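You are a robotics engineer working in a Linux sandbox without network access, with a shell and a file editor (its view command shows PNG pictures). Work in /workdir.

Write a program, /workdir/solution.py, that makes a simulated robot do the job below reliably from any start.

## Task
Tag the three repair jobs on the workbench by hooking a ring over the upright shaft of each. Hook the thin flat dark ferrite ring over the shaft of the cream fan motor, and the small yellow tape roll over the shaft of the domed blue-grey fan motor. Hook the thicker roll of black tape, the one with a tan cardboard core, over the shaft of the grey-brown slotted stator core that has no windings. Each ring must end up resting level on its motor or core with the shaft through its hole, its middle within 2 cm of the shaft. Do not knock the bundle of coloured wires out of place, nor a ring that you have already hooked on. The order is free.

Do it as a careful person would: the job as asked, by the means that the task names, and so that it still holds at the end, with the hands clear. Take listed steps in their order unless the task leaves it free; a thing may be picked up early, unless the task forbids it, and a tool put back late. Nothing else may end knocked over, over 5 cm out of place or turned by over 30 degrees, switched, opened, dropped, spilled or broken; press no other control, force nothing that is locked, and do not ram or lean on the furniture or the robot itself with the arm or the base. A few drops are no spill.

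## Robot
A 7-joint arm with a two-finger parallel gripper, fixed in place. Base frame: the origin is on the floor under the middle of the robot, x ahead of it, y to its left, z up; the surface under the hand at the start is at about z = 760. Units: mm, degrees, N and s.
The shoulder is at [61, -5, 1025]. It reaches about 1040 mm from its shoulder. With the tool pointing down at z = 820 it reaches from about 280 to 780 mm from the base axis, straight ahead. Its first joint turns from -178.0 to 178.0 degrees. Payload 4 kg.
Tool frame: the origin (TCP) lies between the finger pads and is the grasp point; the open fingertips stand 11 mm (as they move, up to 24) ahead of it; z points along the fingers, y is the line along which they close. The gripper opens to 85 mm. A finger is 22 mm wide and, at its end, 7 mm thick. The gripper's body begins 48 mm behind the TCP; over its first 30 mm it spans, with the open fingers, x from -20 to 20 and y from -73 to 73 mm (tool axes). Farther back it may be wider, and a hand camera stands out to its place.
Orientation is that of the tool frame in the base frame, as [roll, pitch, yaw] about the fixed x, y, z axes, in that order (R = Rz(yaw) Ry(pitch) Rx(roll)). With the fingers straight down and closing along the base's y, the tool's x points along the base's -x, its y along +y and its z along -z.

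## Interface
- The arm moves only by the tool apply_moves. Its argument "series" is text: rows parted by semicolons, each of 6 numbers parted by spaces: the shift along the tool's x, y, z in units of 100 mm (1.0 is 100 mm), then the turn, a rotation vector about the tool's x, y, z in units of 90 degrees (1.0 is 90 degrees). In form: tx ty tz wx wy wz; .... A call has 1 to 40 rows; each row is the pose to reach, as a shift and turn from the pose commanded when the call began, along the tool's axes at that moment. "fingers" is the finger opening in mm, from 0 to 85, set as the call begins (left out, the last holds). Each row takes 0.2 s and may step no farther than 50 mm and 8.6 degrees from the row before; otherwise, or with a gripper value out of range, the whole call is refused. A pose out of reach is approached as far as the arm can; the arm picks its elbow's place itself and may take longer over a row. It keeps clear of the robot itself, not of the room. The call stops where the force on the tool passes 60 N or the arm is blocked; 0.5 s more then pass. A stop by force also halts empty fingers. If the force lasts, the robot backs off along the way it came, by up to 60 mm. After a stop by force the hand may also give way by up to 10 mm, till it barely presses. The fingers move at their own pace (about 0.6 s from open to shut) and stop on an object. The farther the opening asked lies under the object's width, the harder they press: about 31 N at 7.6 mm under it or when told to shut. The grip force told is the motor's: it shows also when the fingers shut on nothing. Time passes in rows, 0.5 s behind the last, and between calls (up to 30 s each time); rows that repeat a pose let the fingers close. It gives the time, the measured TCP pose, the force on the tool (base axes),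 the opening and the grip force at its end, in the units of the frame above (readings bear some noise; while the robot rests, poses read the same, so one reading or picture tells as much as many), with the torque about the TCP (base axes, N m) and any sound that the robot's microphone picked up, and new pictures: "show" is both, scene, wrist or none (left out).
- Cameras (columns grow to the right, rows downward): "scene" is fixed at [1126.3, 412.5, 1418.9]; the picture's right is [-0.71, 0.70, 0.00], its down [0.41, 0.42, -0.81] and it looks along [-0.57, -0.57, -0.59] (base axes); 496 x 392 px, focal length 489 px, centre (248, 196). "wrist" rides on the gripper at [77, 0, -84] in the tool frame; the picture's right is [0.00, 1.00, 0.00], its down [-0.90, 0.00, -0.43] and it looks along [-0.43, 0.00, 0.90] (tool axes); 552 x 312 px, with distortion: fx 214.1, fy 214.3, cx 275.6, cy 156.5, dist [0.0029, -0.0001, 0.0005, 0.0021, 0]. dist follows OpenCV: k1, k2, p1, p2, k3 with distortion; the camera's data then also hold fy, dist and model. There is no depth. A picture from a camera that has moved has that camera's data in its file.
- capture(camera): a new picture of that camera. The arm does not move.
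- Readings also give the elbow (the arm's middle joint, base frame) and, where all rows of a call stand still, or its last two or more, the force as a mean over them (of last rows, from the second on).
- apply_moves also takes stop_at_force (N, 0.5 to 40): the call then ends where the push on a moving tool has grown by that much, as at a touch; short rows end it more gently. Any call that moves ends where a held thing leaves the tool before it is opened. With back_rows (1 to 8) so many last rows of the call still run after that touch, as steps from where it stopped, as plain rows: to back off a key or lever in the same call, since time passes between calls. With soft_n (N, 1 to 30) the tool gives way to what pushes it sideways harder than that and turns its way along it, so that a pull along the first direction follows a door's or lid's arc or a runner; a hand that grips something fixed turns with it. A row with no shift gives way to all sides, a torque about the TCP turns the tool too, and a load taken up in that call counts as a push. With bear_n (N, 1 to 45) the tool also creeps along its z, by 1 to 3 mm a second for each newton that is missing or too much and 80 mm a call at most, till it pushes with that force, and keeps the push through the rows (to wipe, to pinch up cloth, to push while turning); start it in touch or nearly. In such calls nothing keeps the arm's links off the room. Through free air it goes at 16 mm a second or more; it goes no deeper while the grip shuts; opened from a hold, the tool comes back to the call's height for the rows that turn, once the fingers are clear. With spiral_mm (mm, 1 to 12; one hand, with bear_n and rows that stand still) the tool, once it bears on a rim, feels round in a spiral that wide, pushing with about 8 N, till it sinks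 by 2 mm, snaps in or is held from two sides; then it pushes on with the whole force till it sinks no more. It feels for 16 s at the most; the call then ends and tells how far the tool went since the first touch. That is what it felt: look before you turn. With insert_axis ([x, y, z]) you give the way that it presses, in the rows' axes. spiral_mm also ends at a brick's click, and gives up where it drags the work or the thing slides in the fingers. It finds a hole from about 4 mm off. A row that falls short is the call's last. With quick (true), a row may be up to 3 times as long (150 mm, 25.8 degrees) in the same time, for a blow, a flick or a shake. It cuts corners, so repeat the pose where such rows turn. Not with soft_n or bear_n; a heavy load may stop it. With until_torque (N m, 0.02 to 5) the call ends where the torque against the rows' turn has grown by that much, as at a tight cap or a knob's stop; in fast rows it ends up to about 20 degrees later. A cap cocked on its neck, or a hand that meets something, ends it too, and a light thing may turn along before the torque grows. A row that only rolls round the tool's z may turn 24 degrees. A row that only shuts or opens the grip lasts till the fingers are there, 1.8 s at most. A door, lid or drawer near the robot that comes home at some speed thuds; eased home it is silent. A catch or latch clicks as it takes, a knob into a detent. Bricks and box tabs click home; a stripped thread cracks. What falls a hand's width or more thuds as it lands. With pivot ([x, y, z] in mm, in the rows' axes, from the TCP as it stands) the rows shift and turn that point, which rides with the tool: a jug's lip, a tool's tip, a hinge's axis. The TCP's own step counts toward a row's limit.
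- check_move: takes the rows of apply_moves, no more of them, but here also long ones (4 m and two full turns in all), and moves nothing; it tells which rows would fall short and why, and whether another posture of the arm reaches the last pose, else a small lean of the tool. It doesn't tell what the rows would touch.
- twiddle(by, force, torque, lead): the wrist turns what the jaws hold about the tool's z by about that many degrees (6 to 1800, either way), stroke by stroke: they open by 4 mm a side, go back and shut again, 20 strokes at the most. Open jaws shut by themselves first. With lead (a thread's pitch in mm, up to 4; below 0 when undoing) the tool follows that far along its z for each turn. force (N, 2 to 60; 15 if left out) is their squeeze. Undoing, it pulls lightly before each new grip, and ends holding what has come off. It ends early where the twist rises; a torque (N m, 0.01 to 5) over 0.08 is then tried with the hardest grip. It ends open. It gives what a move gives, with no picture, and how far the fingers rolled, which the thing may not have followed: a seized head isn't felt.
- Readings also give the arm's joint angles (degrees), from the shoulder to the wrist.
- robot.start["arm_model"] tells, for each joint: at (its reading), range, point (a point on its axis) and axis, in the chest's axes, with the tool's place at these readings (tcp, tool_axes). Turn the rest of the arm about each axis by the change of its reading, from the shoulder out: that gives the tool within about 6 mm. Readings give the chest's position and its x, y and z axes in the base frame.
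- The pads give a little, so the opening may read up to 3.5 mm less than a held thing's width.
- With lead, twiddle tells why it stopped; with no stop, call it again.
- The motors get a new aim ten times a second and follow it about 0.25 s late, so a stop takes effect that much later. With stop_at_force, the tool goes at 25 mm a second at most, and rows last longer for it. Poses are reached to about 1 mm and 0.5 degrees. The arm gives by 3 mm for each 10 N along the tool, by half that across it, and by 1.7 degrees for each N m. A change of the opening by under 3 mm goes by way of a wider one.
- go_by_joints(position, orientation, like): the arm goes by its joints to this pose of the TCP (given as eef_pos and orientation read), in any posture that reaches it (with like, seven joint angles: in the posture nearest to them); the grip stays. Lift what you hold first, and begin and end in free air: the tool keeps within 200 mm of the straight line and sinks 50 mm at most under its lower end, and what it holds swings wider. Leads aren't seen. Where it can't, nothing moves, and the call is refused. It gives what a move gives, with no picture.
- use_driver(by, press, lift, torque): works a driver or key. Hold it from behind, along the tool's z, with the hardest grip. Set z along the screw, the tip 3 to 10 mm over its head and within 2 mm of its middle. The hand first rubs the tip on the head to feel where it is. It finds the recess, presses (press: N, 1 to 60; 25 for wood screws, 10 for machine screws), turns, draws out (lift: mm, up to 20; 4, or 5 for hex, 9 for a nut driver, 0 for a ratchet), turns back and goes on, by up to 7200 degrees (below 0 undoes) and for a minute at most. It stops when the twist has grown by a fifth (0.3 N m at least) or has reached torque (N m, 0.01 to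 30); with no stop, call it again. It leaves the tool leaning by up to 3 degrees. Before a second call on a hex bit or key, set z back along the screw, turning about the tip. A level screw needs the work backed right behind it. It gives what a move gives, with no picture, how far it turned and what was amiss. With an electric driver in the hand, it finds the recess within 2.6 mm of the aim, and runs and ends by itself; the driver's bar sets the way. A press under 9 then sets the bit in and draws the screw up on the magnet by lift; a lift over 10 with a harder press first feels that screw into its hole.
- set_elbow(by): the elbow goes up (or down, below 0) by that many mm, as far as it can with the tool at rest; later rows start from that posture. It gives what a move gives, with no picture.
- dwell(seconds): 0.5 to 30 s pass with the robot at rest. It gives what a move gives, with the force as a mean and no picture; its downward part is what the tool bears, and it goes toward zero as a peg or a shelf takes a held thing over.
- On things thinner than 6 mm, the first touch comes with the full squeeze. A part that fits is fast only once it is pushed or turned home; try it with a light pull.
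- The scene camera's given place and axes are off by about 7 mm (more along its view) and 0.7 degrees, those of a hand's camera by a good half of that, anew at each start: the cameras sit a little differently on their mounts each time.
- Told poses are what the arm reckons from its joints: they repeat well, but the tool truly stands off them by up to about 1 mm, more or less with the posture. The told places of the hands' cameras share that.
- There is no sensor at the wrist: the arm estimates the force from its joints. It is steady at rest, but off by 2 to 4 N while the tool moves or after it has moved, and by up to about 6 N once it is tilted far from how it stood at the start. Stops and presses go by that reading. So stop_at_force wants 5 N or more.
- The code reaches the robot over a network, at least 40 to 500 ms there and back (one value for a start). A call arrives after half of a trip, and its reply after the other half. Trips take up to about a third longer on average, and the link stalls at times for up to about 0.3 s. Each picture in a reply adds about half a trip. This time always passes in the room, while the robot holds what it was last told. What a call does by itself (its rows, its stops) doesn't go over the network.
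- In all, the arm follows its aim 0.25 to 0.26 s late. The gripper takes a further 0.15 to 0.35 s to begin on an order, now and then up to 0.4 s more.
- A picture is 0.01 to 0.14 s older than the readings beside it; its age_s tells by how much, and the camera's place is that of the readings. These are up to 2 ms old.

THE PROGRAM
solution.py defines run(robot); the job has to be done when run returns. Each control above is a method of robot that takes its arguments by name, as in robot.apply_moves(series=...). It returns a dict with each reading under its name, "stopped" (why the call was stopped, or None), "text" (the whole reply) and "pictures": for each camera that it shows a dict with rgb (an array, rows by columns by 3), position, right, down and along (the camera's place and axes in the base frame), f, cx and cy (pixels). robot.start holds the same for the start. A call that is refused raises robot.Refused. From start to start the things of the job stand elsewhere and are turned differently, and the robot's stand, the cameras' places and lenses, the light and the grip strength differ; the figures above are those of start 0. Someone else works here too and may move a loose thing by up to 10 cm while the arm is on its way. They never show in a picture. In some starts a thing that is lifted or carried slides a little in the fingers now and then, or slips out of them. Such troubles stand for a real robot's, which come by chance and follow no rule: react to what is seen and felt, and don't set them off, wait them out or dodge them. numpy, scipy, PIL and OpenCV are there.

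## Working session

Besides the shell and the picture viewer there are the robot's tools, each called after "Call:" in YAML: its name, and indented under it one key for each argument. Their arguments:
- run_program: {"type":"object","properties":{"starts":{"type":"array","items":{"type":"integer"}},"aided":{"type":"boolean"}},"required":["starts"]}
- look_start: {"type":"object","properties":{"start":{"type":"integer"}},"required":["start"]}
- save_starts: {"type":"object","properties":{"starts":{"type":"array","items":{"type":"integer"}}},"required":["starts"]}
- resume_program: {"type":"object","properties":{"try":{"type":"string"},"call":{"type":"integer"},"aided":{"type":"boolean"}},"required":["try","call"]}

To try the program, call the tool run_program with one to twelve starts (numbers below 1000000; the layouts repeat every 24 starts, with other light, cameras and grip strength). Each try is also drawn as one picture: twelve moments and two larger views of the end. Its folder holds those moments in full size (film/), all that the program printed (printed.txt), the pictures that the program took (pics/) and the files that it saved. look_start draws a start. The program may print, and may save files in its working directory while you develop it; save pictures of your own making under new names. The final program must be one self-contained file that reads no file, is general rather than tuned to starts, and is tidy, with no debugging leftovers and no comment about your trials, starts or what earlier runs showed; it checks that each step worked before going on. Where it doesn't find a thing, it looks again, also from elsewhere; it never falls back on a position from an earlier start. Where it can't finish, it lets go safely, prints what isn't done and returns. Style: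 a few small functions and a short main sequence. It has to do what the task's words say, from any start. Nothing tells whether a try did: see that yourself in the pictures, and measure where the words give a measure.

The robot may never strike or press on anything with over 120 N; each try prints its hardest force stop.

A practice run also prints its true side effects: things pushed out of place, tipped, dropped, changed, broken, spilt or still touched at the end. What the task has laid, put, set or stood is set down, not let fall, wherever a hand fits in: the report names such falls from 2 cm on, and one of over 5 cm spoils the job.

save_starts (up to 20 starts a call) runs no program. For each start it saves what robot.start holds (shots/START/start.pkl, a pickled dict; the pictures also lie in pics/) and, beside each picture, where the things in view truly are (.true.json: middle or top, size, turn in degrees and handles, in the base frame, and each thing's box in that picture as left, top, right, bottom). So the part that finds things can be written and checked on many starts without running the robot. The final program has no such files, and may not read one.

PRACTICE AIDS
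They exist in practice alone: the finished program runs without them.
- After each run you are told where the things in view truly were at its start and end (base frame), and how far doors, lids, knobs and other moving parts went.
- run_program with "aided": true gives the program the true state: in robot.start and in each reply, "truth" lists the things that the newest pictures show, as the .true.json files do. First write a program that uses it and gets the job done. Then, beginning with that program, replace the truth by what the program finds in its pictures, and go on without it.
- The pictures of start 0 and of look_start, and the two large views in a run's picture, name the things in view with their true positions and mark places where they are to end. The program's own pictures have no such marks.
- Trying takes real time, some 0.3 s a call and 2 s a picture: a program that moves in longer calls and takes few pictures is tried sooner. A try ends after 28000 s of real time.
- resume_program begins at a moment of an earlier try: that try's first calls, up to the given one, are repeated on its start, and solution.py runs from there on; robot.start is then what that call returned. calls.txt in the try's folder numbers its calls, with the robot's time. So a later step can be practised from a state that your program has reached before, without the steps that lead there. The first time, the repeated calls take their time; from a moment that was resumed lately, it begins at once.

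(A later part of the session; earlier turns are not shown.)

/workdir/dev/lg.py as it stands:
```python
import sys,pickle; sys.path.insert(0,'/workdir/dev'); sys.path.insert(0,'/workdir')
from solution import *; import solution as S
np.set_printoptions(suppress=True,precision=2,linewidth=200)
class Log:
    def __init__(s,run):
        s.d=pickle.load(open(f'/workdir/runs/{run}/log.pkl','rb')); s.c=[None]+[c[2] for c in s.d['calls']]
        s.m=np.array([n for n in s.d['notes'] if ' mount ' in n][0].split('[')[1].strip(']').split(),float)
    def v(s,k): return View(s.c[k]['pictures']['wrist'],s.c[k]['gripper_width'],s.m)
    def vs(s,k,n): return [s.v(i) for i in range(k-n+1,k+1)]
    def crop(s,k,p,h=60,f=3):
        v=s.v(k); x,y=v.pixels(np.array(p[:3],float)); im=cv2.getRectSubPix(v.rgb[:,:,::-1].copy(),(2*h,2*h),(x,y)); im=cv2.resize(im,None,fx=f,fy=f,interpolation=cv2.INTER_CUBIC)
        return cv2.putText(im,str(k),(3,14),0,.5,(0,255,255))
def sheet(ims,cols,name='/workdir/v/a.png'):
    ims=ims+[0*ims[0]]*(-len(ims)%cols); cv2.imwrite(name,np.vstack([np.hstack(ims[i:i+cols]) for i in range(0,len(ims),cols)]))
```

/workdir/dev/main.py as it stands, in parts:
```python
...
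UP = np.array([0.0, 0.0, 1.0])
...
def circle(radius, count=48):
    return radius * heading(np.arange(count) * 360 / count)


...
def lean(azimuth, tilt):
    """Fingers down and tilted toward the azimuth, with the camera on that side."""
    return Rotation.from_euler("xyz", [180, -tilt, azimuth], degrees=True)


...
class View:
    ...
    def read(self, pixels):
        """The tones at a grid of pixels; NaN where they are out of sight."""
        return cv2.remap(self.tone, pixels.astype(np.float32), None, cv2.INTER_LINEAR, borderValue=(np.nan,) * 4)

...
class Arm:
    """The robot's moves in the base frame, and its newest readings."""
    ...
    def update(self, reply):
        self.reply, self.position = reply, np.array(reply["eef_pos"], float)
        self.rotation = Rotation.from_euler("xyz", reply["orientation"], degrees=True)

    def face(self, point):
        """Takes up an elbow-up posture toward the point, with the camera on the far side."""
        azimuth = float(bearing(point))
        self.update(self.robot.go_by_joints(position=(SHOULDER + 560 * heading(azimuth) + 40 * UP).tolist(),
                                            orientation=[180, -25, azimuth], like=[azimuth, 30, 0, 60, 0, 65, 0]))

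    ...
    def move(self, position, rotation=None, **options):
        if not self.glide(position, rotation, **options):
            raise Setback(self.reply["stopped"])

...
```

View /workdir/runs/009_start14/film.png

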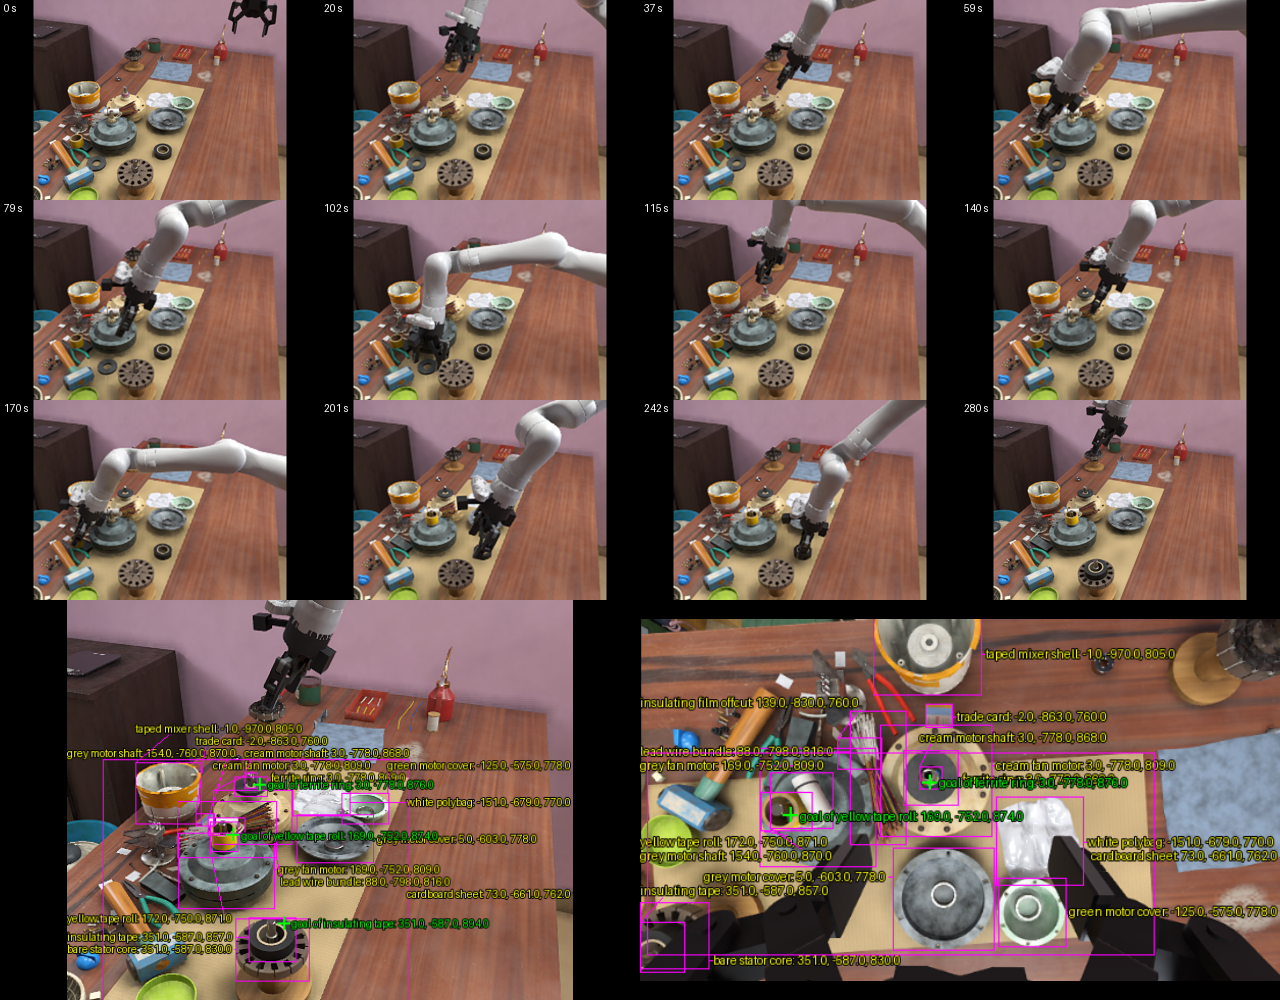

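```bash
cd /workdir; python3 - <<'E'
import sys; sys.path.insert(0,'dev')
from lg import *
ims=[]
for run,p in (('009_start14',(350,-590,848)),('009_start23',(590,400,848))):
    L=Log(run)
    for k in (17,30,73+4 if '14' in run else 74):
        ims.append(L.crop(k,p,70,2.5))
    print([ (k,L.c[k]['wrist_force'],L.c[k]['eef_pos']) for k in range(22,27)]); print([ (k,L.c[k]['wrist_force'],L.c[k]['eef_pos']) for k in range(33,41)])
sheet(ims,3)
E
ls runs/009_start14/film; cat runs/009_start14/calls.txt | sed -n '22,40p' | tr '\n' ';'
```

```text
[(22, [-0.3, 2.7, 2.3], [291.0, -747.9, 804.1]), (23, [-0.8, 2.9, 3.5], [291.3, -748.9, 793.6]), (24, [-3.0, -3.5, 3.2], [291.3, -701.6, 796.1]), (25, [0.3, 1.3, 2.9], [294.0, -702.9, 808.7]), (26, [-0.5, 2.6, 2.0], [293.8, -703.1, 956.1])]
[(33, [1.0, 1.5, 1.2], [292.4, -716.0, 848.9]), (34, [0.7, 1.4, 0.8], [292.4, -716.0, 849.3]), (35, [0.5, 1.8, 0.3], [291.6, -714.7, 788.8]), (36, [-0.4, 3.5, 3.3], [292.8, -715.1, 781.4]), (37, [0.9, 2.6, 0.1], [291.9, -715.0, 782.4]), (38, [0.4, 2.5, 2.8], [291.8, -715.3, 784.4]), (39, [2.1, 2.4, 1.2], [287.6, -694.6, 946.2]), (40, [-0.7, 1.0, 1.1], [2.9, -778.8, 948.7])]
[(22, [-2.0, -0.3, -0.9], [746.3, 340.5, 803.2]), (23, [-1.4, -0.9, -0.4], [748.0, 340.8, 793.3]), (24, [2.1, -3.3, 1.8], [701.5, 341.5, 796.0]), (25, [-2.2, 0.0, -0.7], [701.9, 344.9, 808.4]), (26, [-1.8, -1.2, -1.4], [701.4, 344.6, 955.1])]
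[(33, [-1.6, 0.8, -0.5], [713.9, 342.9, 847.1]), (34, [-1.5, 1.0, -1.4], [713.7, 343.2, 847.3]), (35, [-0.9, 0.1, -0.1], [714.5, 344.1, 785.7]), (36, [-1.4, -2.0, 5.1], [714.6, 344.5, 781.2]), (37, [0.6, -0.1, 2.8], [714.0, 344.2, 781.5]), (38, [-1.1, -0.5, 4.7], [714.0, 343.9, 784.5]), (39, [-0.2, -0.9, -1.5], [690.8, 334.8, 947.3]), (40, [-1.1, 0.8, -2.5], [780.1, 53.7, 950.6])]
00_0s.png
01_20s.png
02_37s.png
03_59s.png
04_79s.png
05_102s.png
06_115s.png
07_140s.png
08_170s.png
09_201s.png
10_242s.png
11_280s.png
22 67.2 s apply_moves;23 69.7 s apply_moves;24 73.3 s apply_moves;25 74.5 s apply_moves;26 77.2 s apply_moves;27 79.3 s apply_moves;28 81.1 s apply_moves;29 83.2 s apply_moves;30 85.0 s apply_moves;31 87.1 s apply_moves;32 94.0 s apply_moves;33 96.1 s apply_moves;34 98.2 s apply_moves;35 101.9 s apply_moves;36 104.3 s apply_moves;37 105.6 s apply_moves;38 108.2 s apply_moves;39 111.0 s apply_moves;40 115.1 s apply_moves;
```

View /workdir/v/a.png

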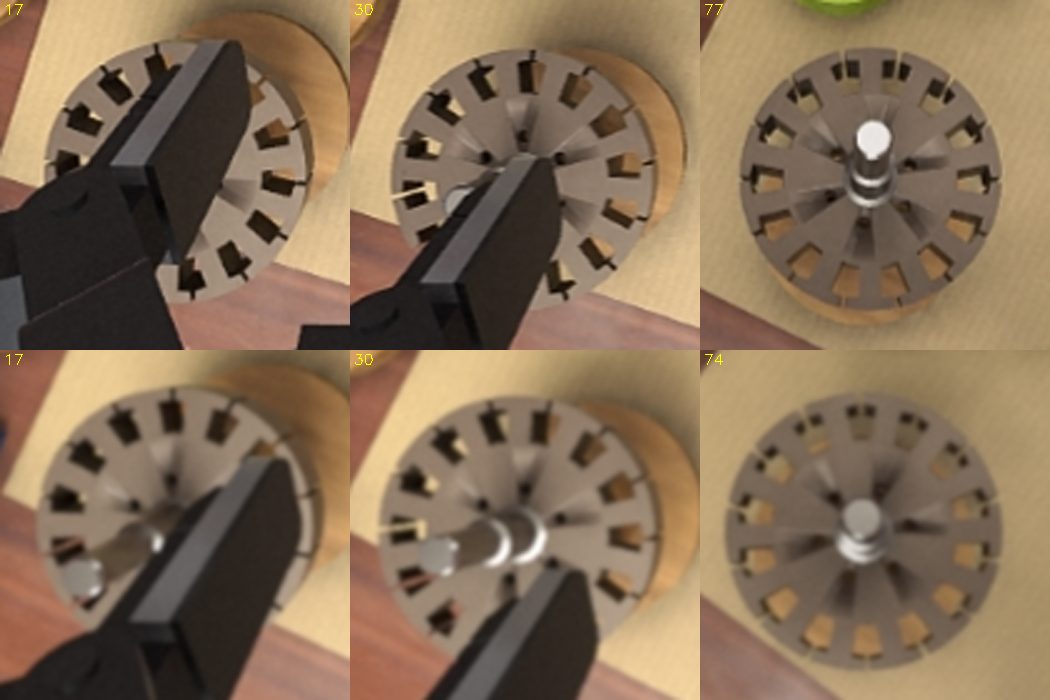

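```bash
cd /workdir; python3 - <<'E'
import sys; sys.path.insert(0,'dev')
from lg import *
class A: pass
for run,p0,p1 in (('009_start14',(350,-590,848),(351,-587,848)),('009_start23',(590,400,848),(586,402,848))):
    L=Log(run); a=A(); Arm.update(a,L.c[24])
    for p in (p0,p1):
        Q=a.rotation.inv().apply(np.array(p)+circle(50,36)-a.position); Q=Q[(Q[:,0]>-55)&(Q[:,1]<75)]
        print(run,' '.join('(%.0f %.0f %.0f)'%tuple(q) for q in Q[np.argsort(Q[:,1])]), 'shaft',a.rotation.inv().apply(np.array(p)+43*UP-a.position))
    print(L.c[24]['ft_torque'],L.c[23]['ft_torque'])
E
ls runs/009_start23/film; python3 - <<'E'
import cv2,glob,numpy as np
f=sorted(glob.glob('/workdir/runs/009_start14/film/*.png')); g=sorted(glob.glob('/workdir/runs/009_start23/film/*.png'))
ims=[cv2.imread(f[i])[y:y+200,x:x+200] for i,x,y in ((4,70,90),(7,90,30),(9,130,90),(10,190,110))]
cv2.imwrite('/workdir/v/a.png',cv2.resize(np.hstack(ims),None,fx=2.2,fy=2.2,interpolation=cv2.INTER_CUBIC))
E
```

```text
009_start14 (-54 -98 -90) (-47 -93 -87) (-42 -87 -83) (-37 -80 -81) (-33 -73 -79) (-31 -64 -77) (-30 -56 -77) (-30 -47 -77) (-32 -39 -78) (-35 -31 -80) (-39 -23 -82) (-44 -17 -85) (-50 -11 -89) shaft [ -51.81  -53.55 -139.12]
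009_start14 (-50 -94 -88) (-44 -88 -85) (-40 -81 -82) (-36 -74 -80) (-34 -65 -79) (-33 -57 -78) (-33 -48 -79) (-35 -39 -80) (-37 -31 -81) (-41 -24 -84) (-46 -18 -87) (-52 -12 -90) shaft [ -54.45  -54.4  -140.64]
[0.18, -0.35, 0.35] [-0.08, -0.19, 0.23]
009_start23 (-50 -91 -87) (-44 -86 -84) (-39 -79 -81) (-35 -71 -79) (-33 -63 -78) (-32 -54 -77) (-32 -46 -77) (-33 -37 -78) (-36 -29 -80) (-40 -22 -82) (-45 -15 -85) (-50 -9 -88) shaft [ -53.81  -51.19 -139.15]
009_start23 (-53 -93 -89) (-47 -87 -86) (-43 -81 -83) (-39 -73 -81) (-36 -65 -80) (-35 -56 -79) (-35 -47 -79) (-37 -39 -80) (-39 -31 -82) (-43 -23 -84) (-48 -17 -87) (-54 -11 -90) shaft [ -57.41  -52.9  -141.18]
[0.27, 0.27, 0.18] [-0.04, -0.05, 0.0]
00_0s.png
01_23s.png
02_47s.png
03_67s.png
04_85s.png
05_105s.png
06_134s.png
07_162s.png
08_190s.png
09_227s.png
10_274s.png
11_315s.png
```

View /workdir/v/a.png

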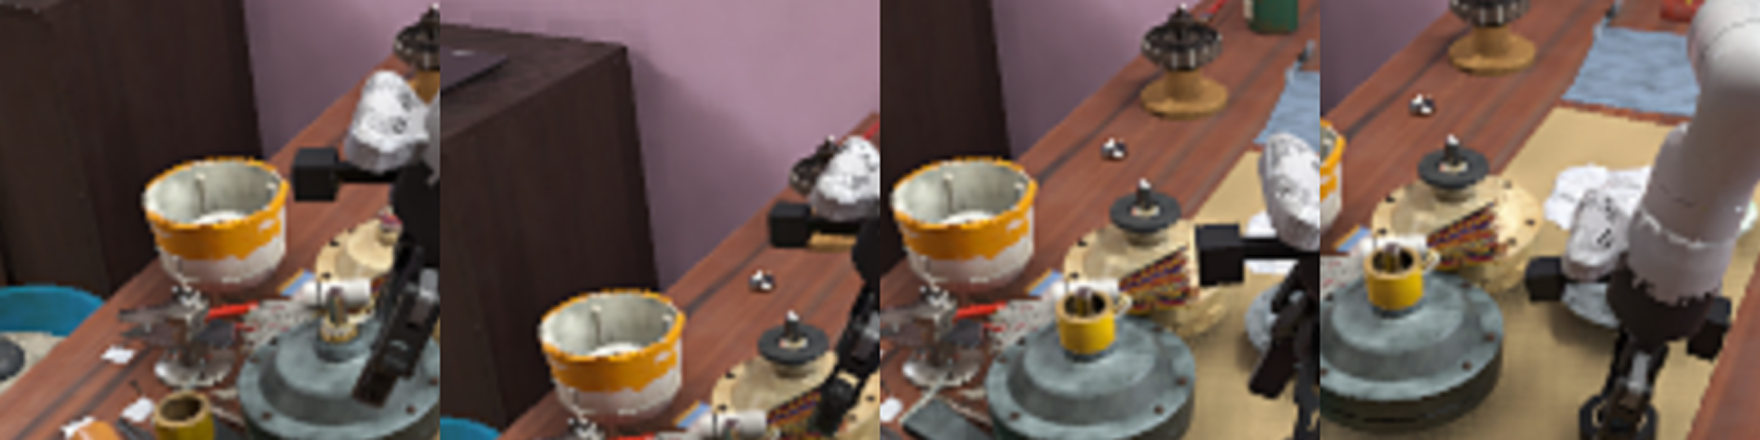

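```bash
cd /workdir; python3 - <<'E'
import cv2,glob,numpy as np
f=sorted(glob.glob('/workdir/runs/009_start14/film/*.png')); g=sorted(glob.glob('/workdir/runs/009_start23/film/*.png'))
print(cv2.imread(f[0]).shape)
fs=[f[i] for i in (4,5,8,9,10,11)]+[g[i] for i in (2,3,4,5,8,10)]
ims=[(255*(cv2.imread(x)/255.)**.6).astype('u1') for x in fs]
cv2.imwrite('/workdir/v/a.png',np.vstack([np.hstack(ims[i:i+4]) for i in (0,4,8)]))
E
```

```text
(400, 640, 3)
```

View /workdir/v/a.png

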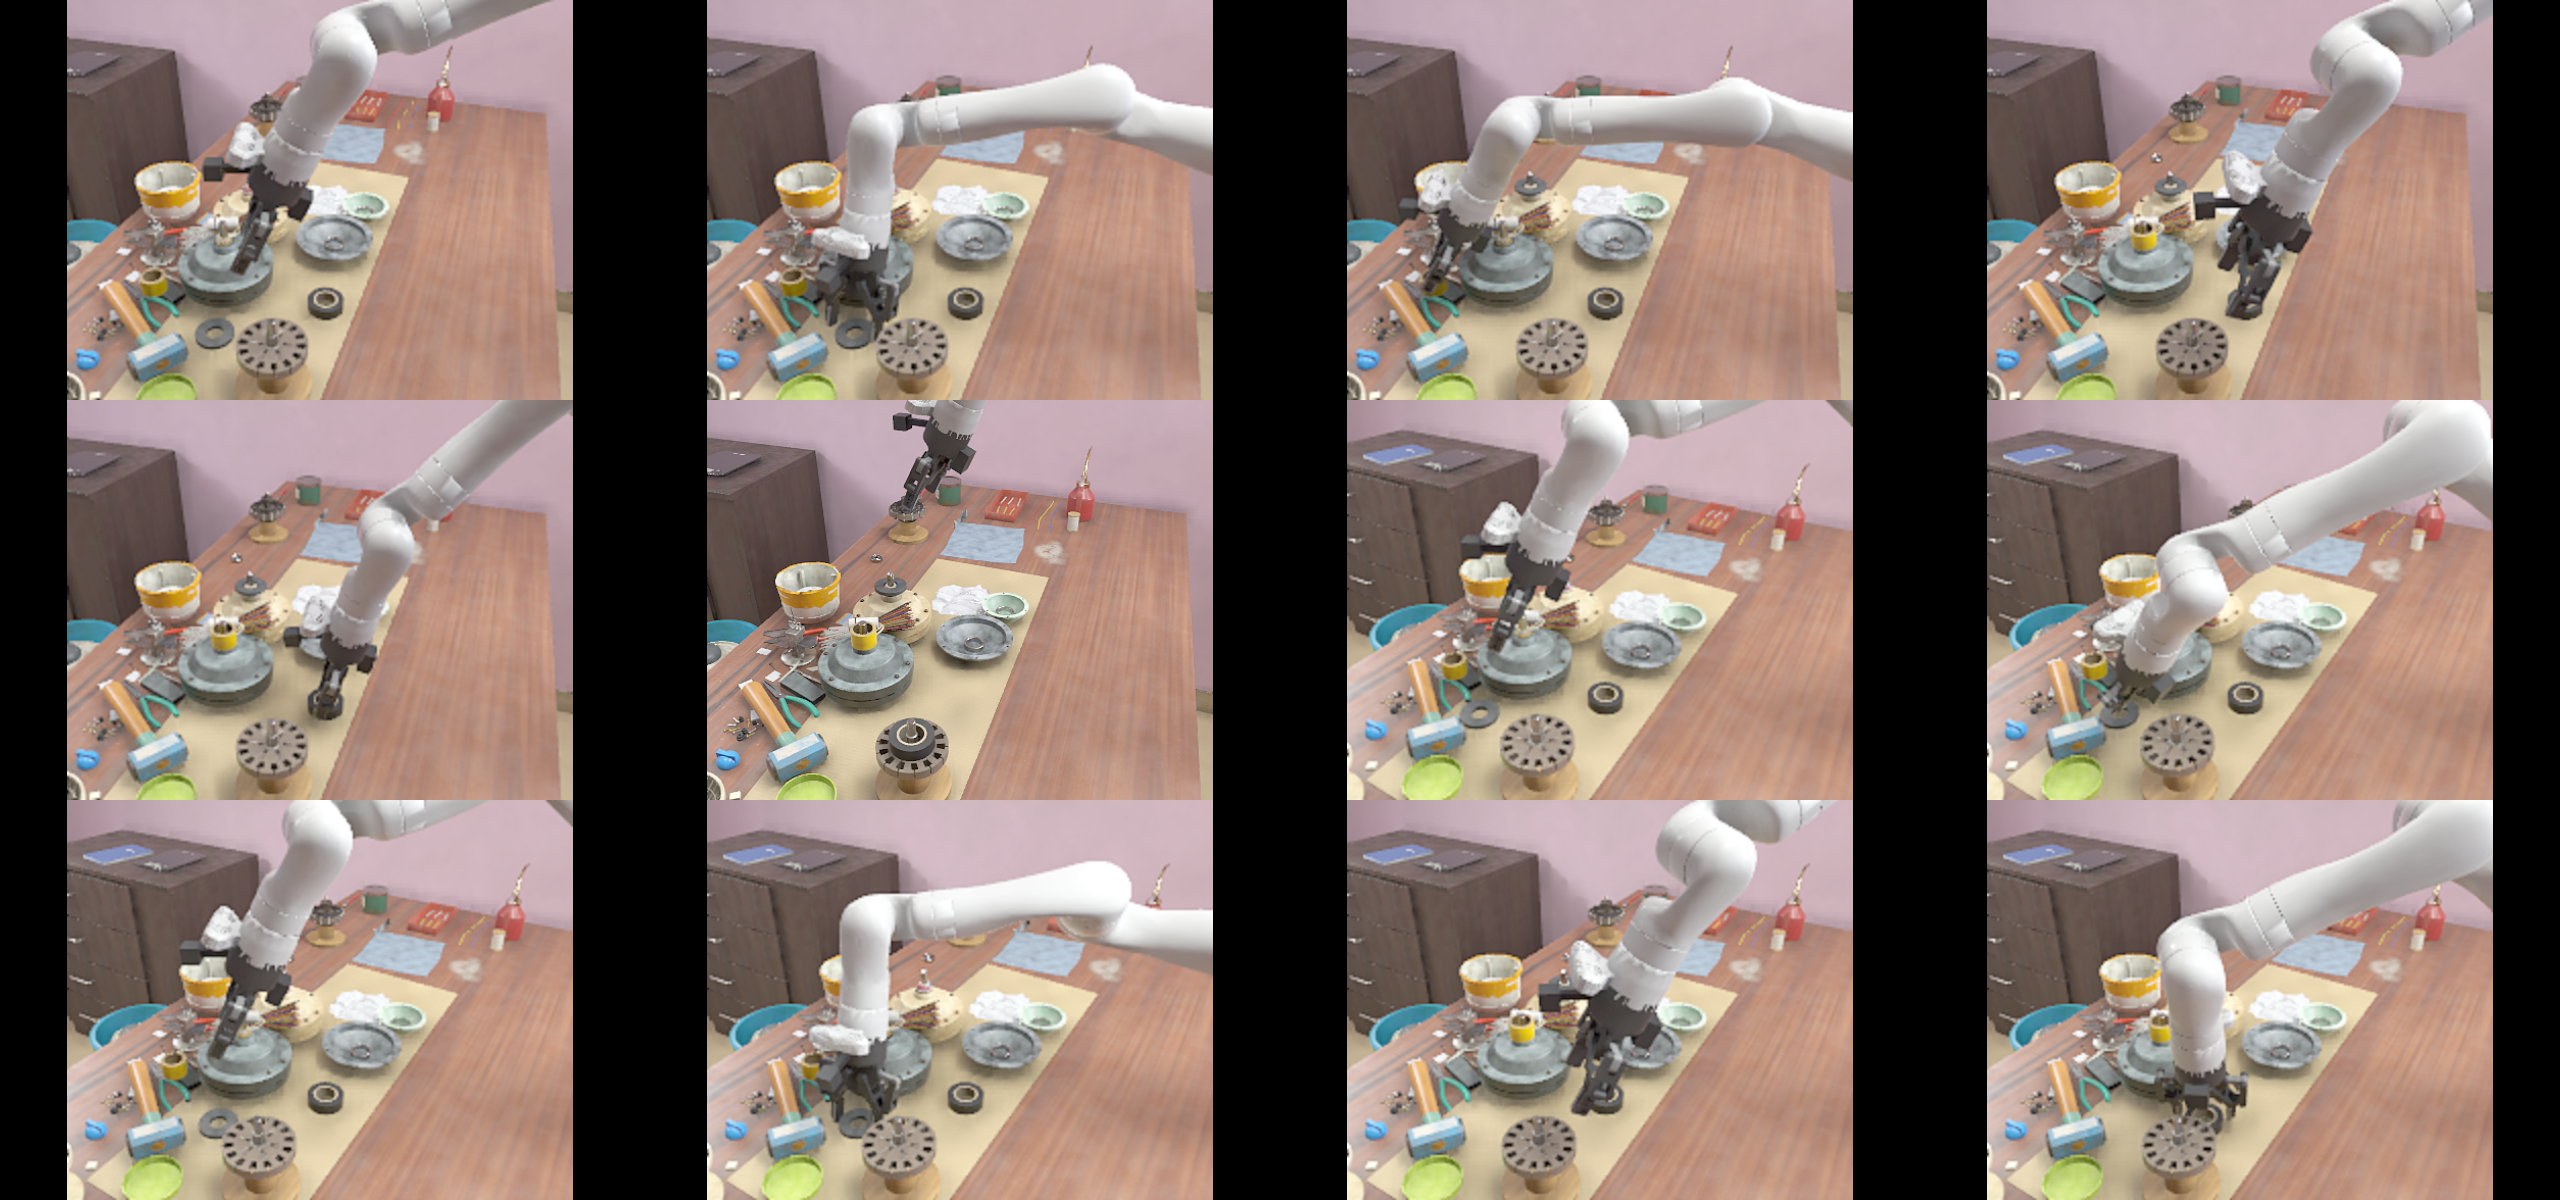

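```bash
cd /workdir; python3 - <<'E'
s=open('dev/main.py').read()
s+='''
def run(robot):
    arm = Arm(robot)
    arm.face(np.array([700, 60, 0]))
    for az, tilt in ((-45, 0), (-90, 10), (-135, 0), (-45, 0), (45, 30)):
        arm.move(np.array([700, 20, 1060.]), lean(az, tilt), show="scene", hold=3, fingers=40)
'''
open('solution.py','w').write(s+open('dev/debug.py').read())
E
```

```text
(no output)
```

Call:
run_program:
  starts: [0]
  aided: true

```text
start 0: the program ran to its end; ended at 26 s after 6 calls; force stops 0; side effects: none; picture: runs/010_start0/film.png
truly, at the start (base frame, mm): ferrite ring middle [805.0, 40.0, 767.0], turned 90.0 degrees; cream fan motor middle [828.0, -247.0, 809.0], turned 90.0 degrees; yellow tape roll middle [910.0, -14.0, 788.0], turned 90.0 degrees; grey fan motor middle [802.0, -81.0, 809.0], turned 90.0 degrees; insulating tape middle [650.0, -87.0, 773.0], turned 18.0 degrees; bare stator core middle [640.0, 100.0, 830.0], turned 90.0 degrees; lead wire bundle middle [848.0, -162.0, 816.0], turned 18.0 degrees; grey motor cover middle [653.0, -245.0, 778.0], turned 90.0 degrees
truly, at the end (base frame, mm): ferrite ring middle [805.0, 40.0, 767.0], turned 90.0 degrees; cream fan motor middle [828.0, -247.0, 809.0], turned 90.0 degrees; yellow tape roll middle [910.0, -14.0, 788.0], turned 90.0 degrees; grey fan motor middle [802.0, -81.0, 809.0], turned 90.0 degrees; insulating tape middle [650.0, -87.0, 773.0], turned 18.0 degrees; bare stator core middle [640.0, 100.0, 830.0], turned 90.0 degrees; lead wire bundle middle [848.0, -162.0, 816.0], turned 18.0 degrees; grey motor shaft middle [810.0, -96.0, 870.0], turned to 0.1 degrees (shut 0.0, open 360.0); wooden stator holder middle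 [640.0, 100.0, 788.0], turned 90.0 degrees; club hammer middle [891.0, 71.0, 778.0], turned -34.0 degrees; green plastic lid middle [765.0, 180.0, 771.0], turned 90.0 degrees; cream motor shaft middle [828.0, -247.0, 868.0], turned to -0.0 degrees (shut 0.0, open 360.0); green long-nose pliers middle [912.0, 5.0, 767.0], turned 169.0 degrees; cardboard sheet middle [711.0, -177.0, 762.0], turned 90.0 degrees; grey oilstone middle [902.0, -28.0, 766.0], turned 175.0 degrees; green long-nose pliers handle middle [915.0, 18.0, 765.0], turned to -0.0 degrees (shut 2.0, open -22.0)
truly, parts that move: grey motor shaft turns from 0 (shut) to 360 (open) degrees: 0.1 at the start, 0.1 to 0.1 on the way, 0.1 at the end; cream motor shaft turns from 0 (shut) to 360 (open) degrees: -0 at the start, -0 to -0 on the way, -0 at the end; green long-nose pliers handle turns from 2 (shut) to -22 (open) degrees: -0 at the start, -0 to -0 on the way, -0 at the end
```

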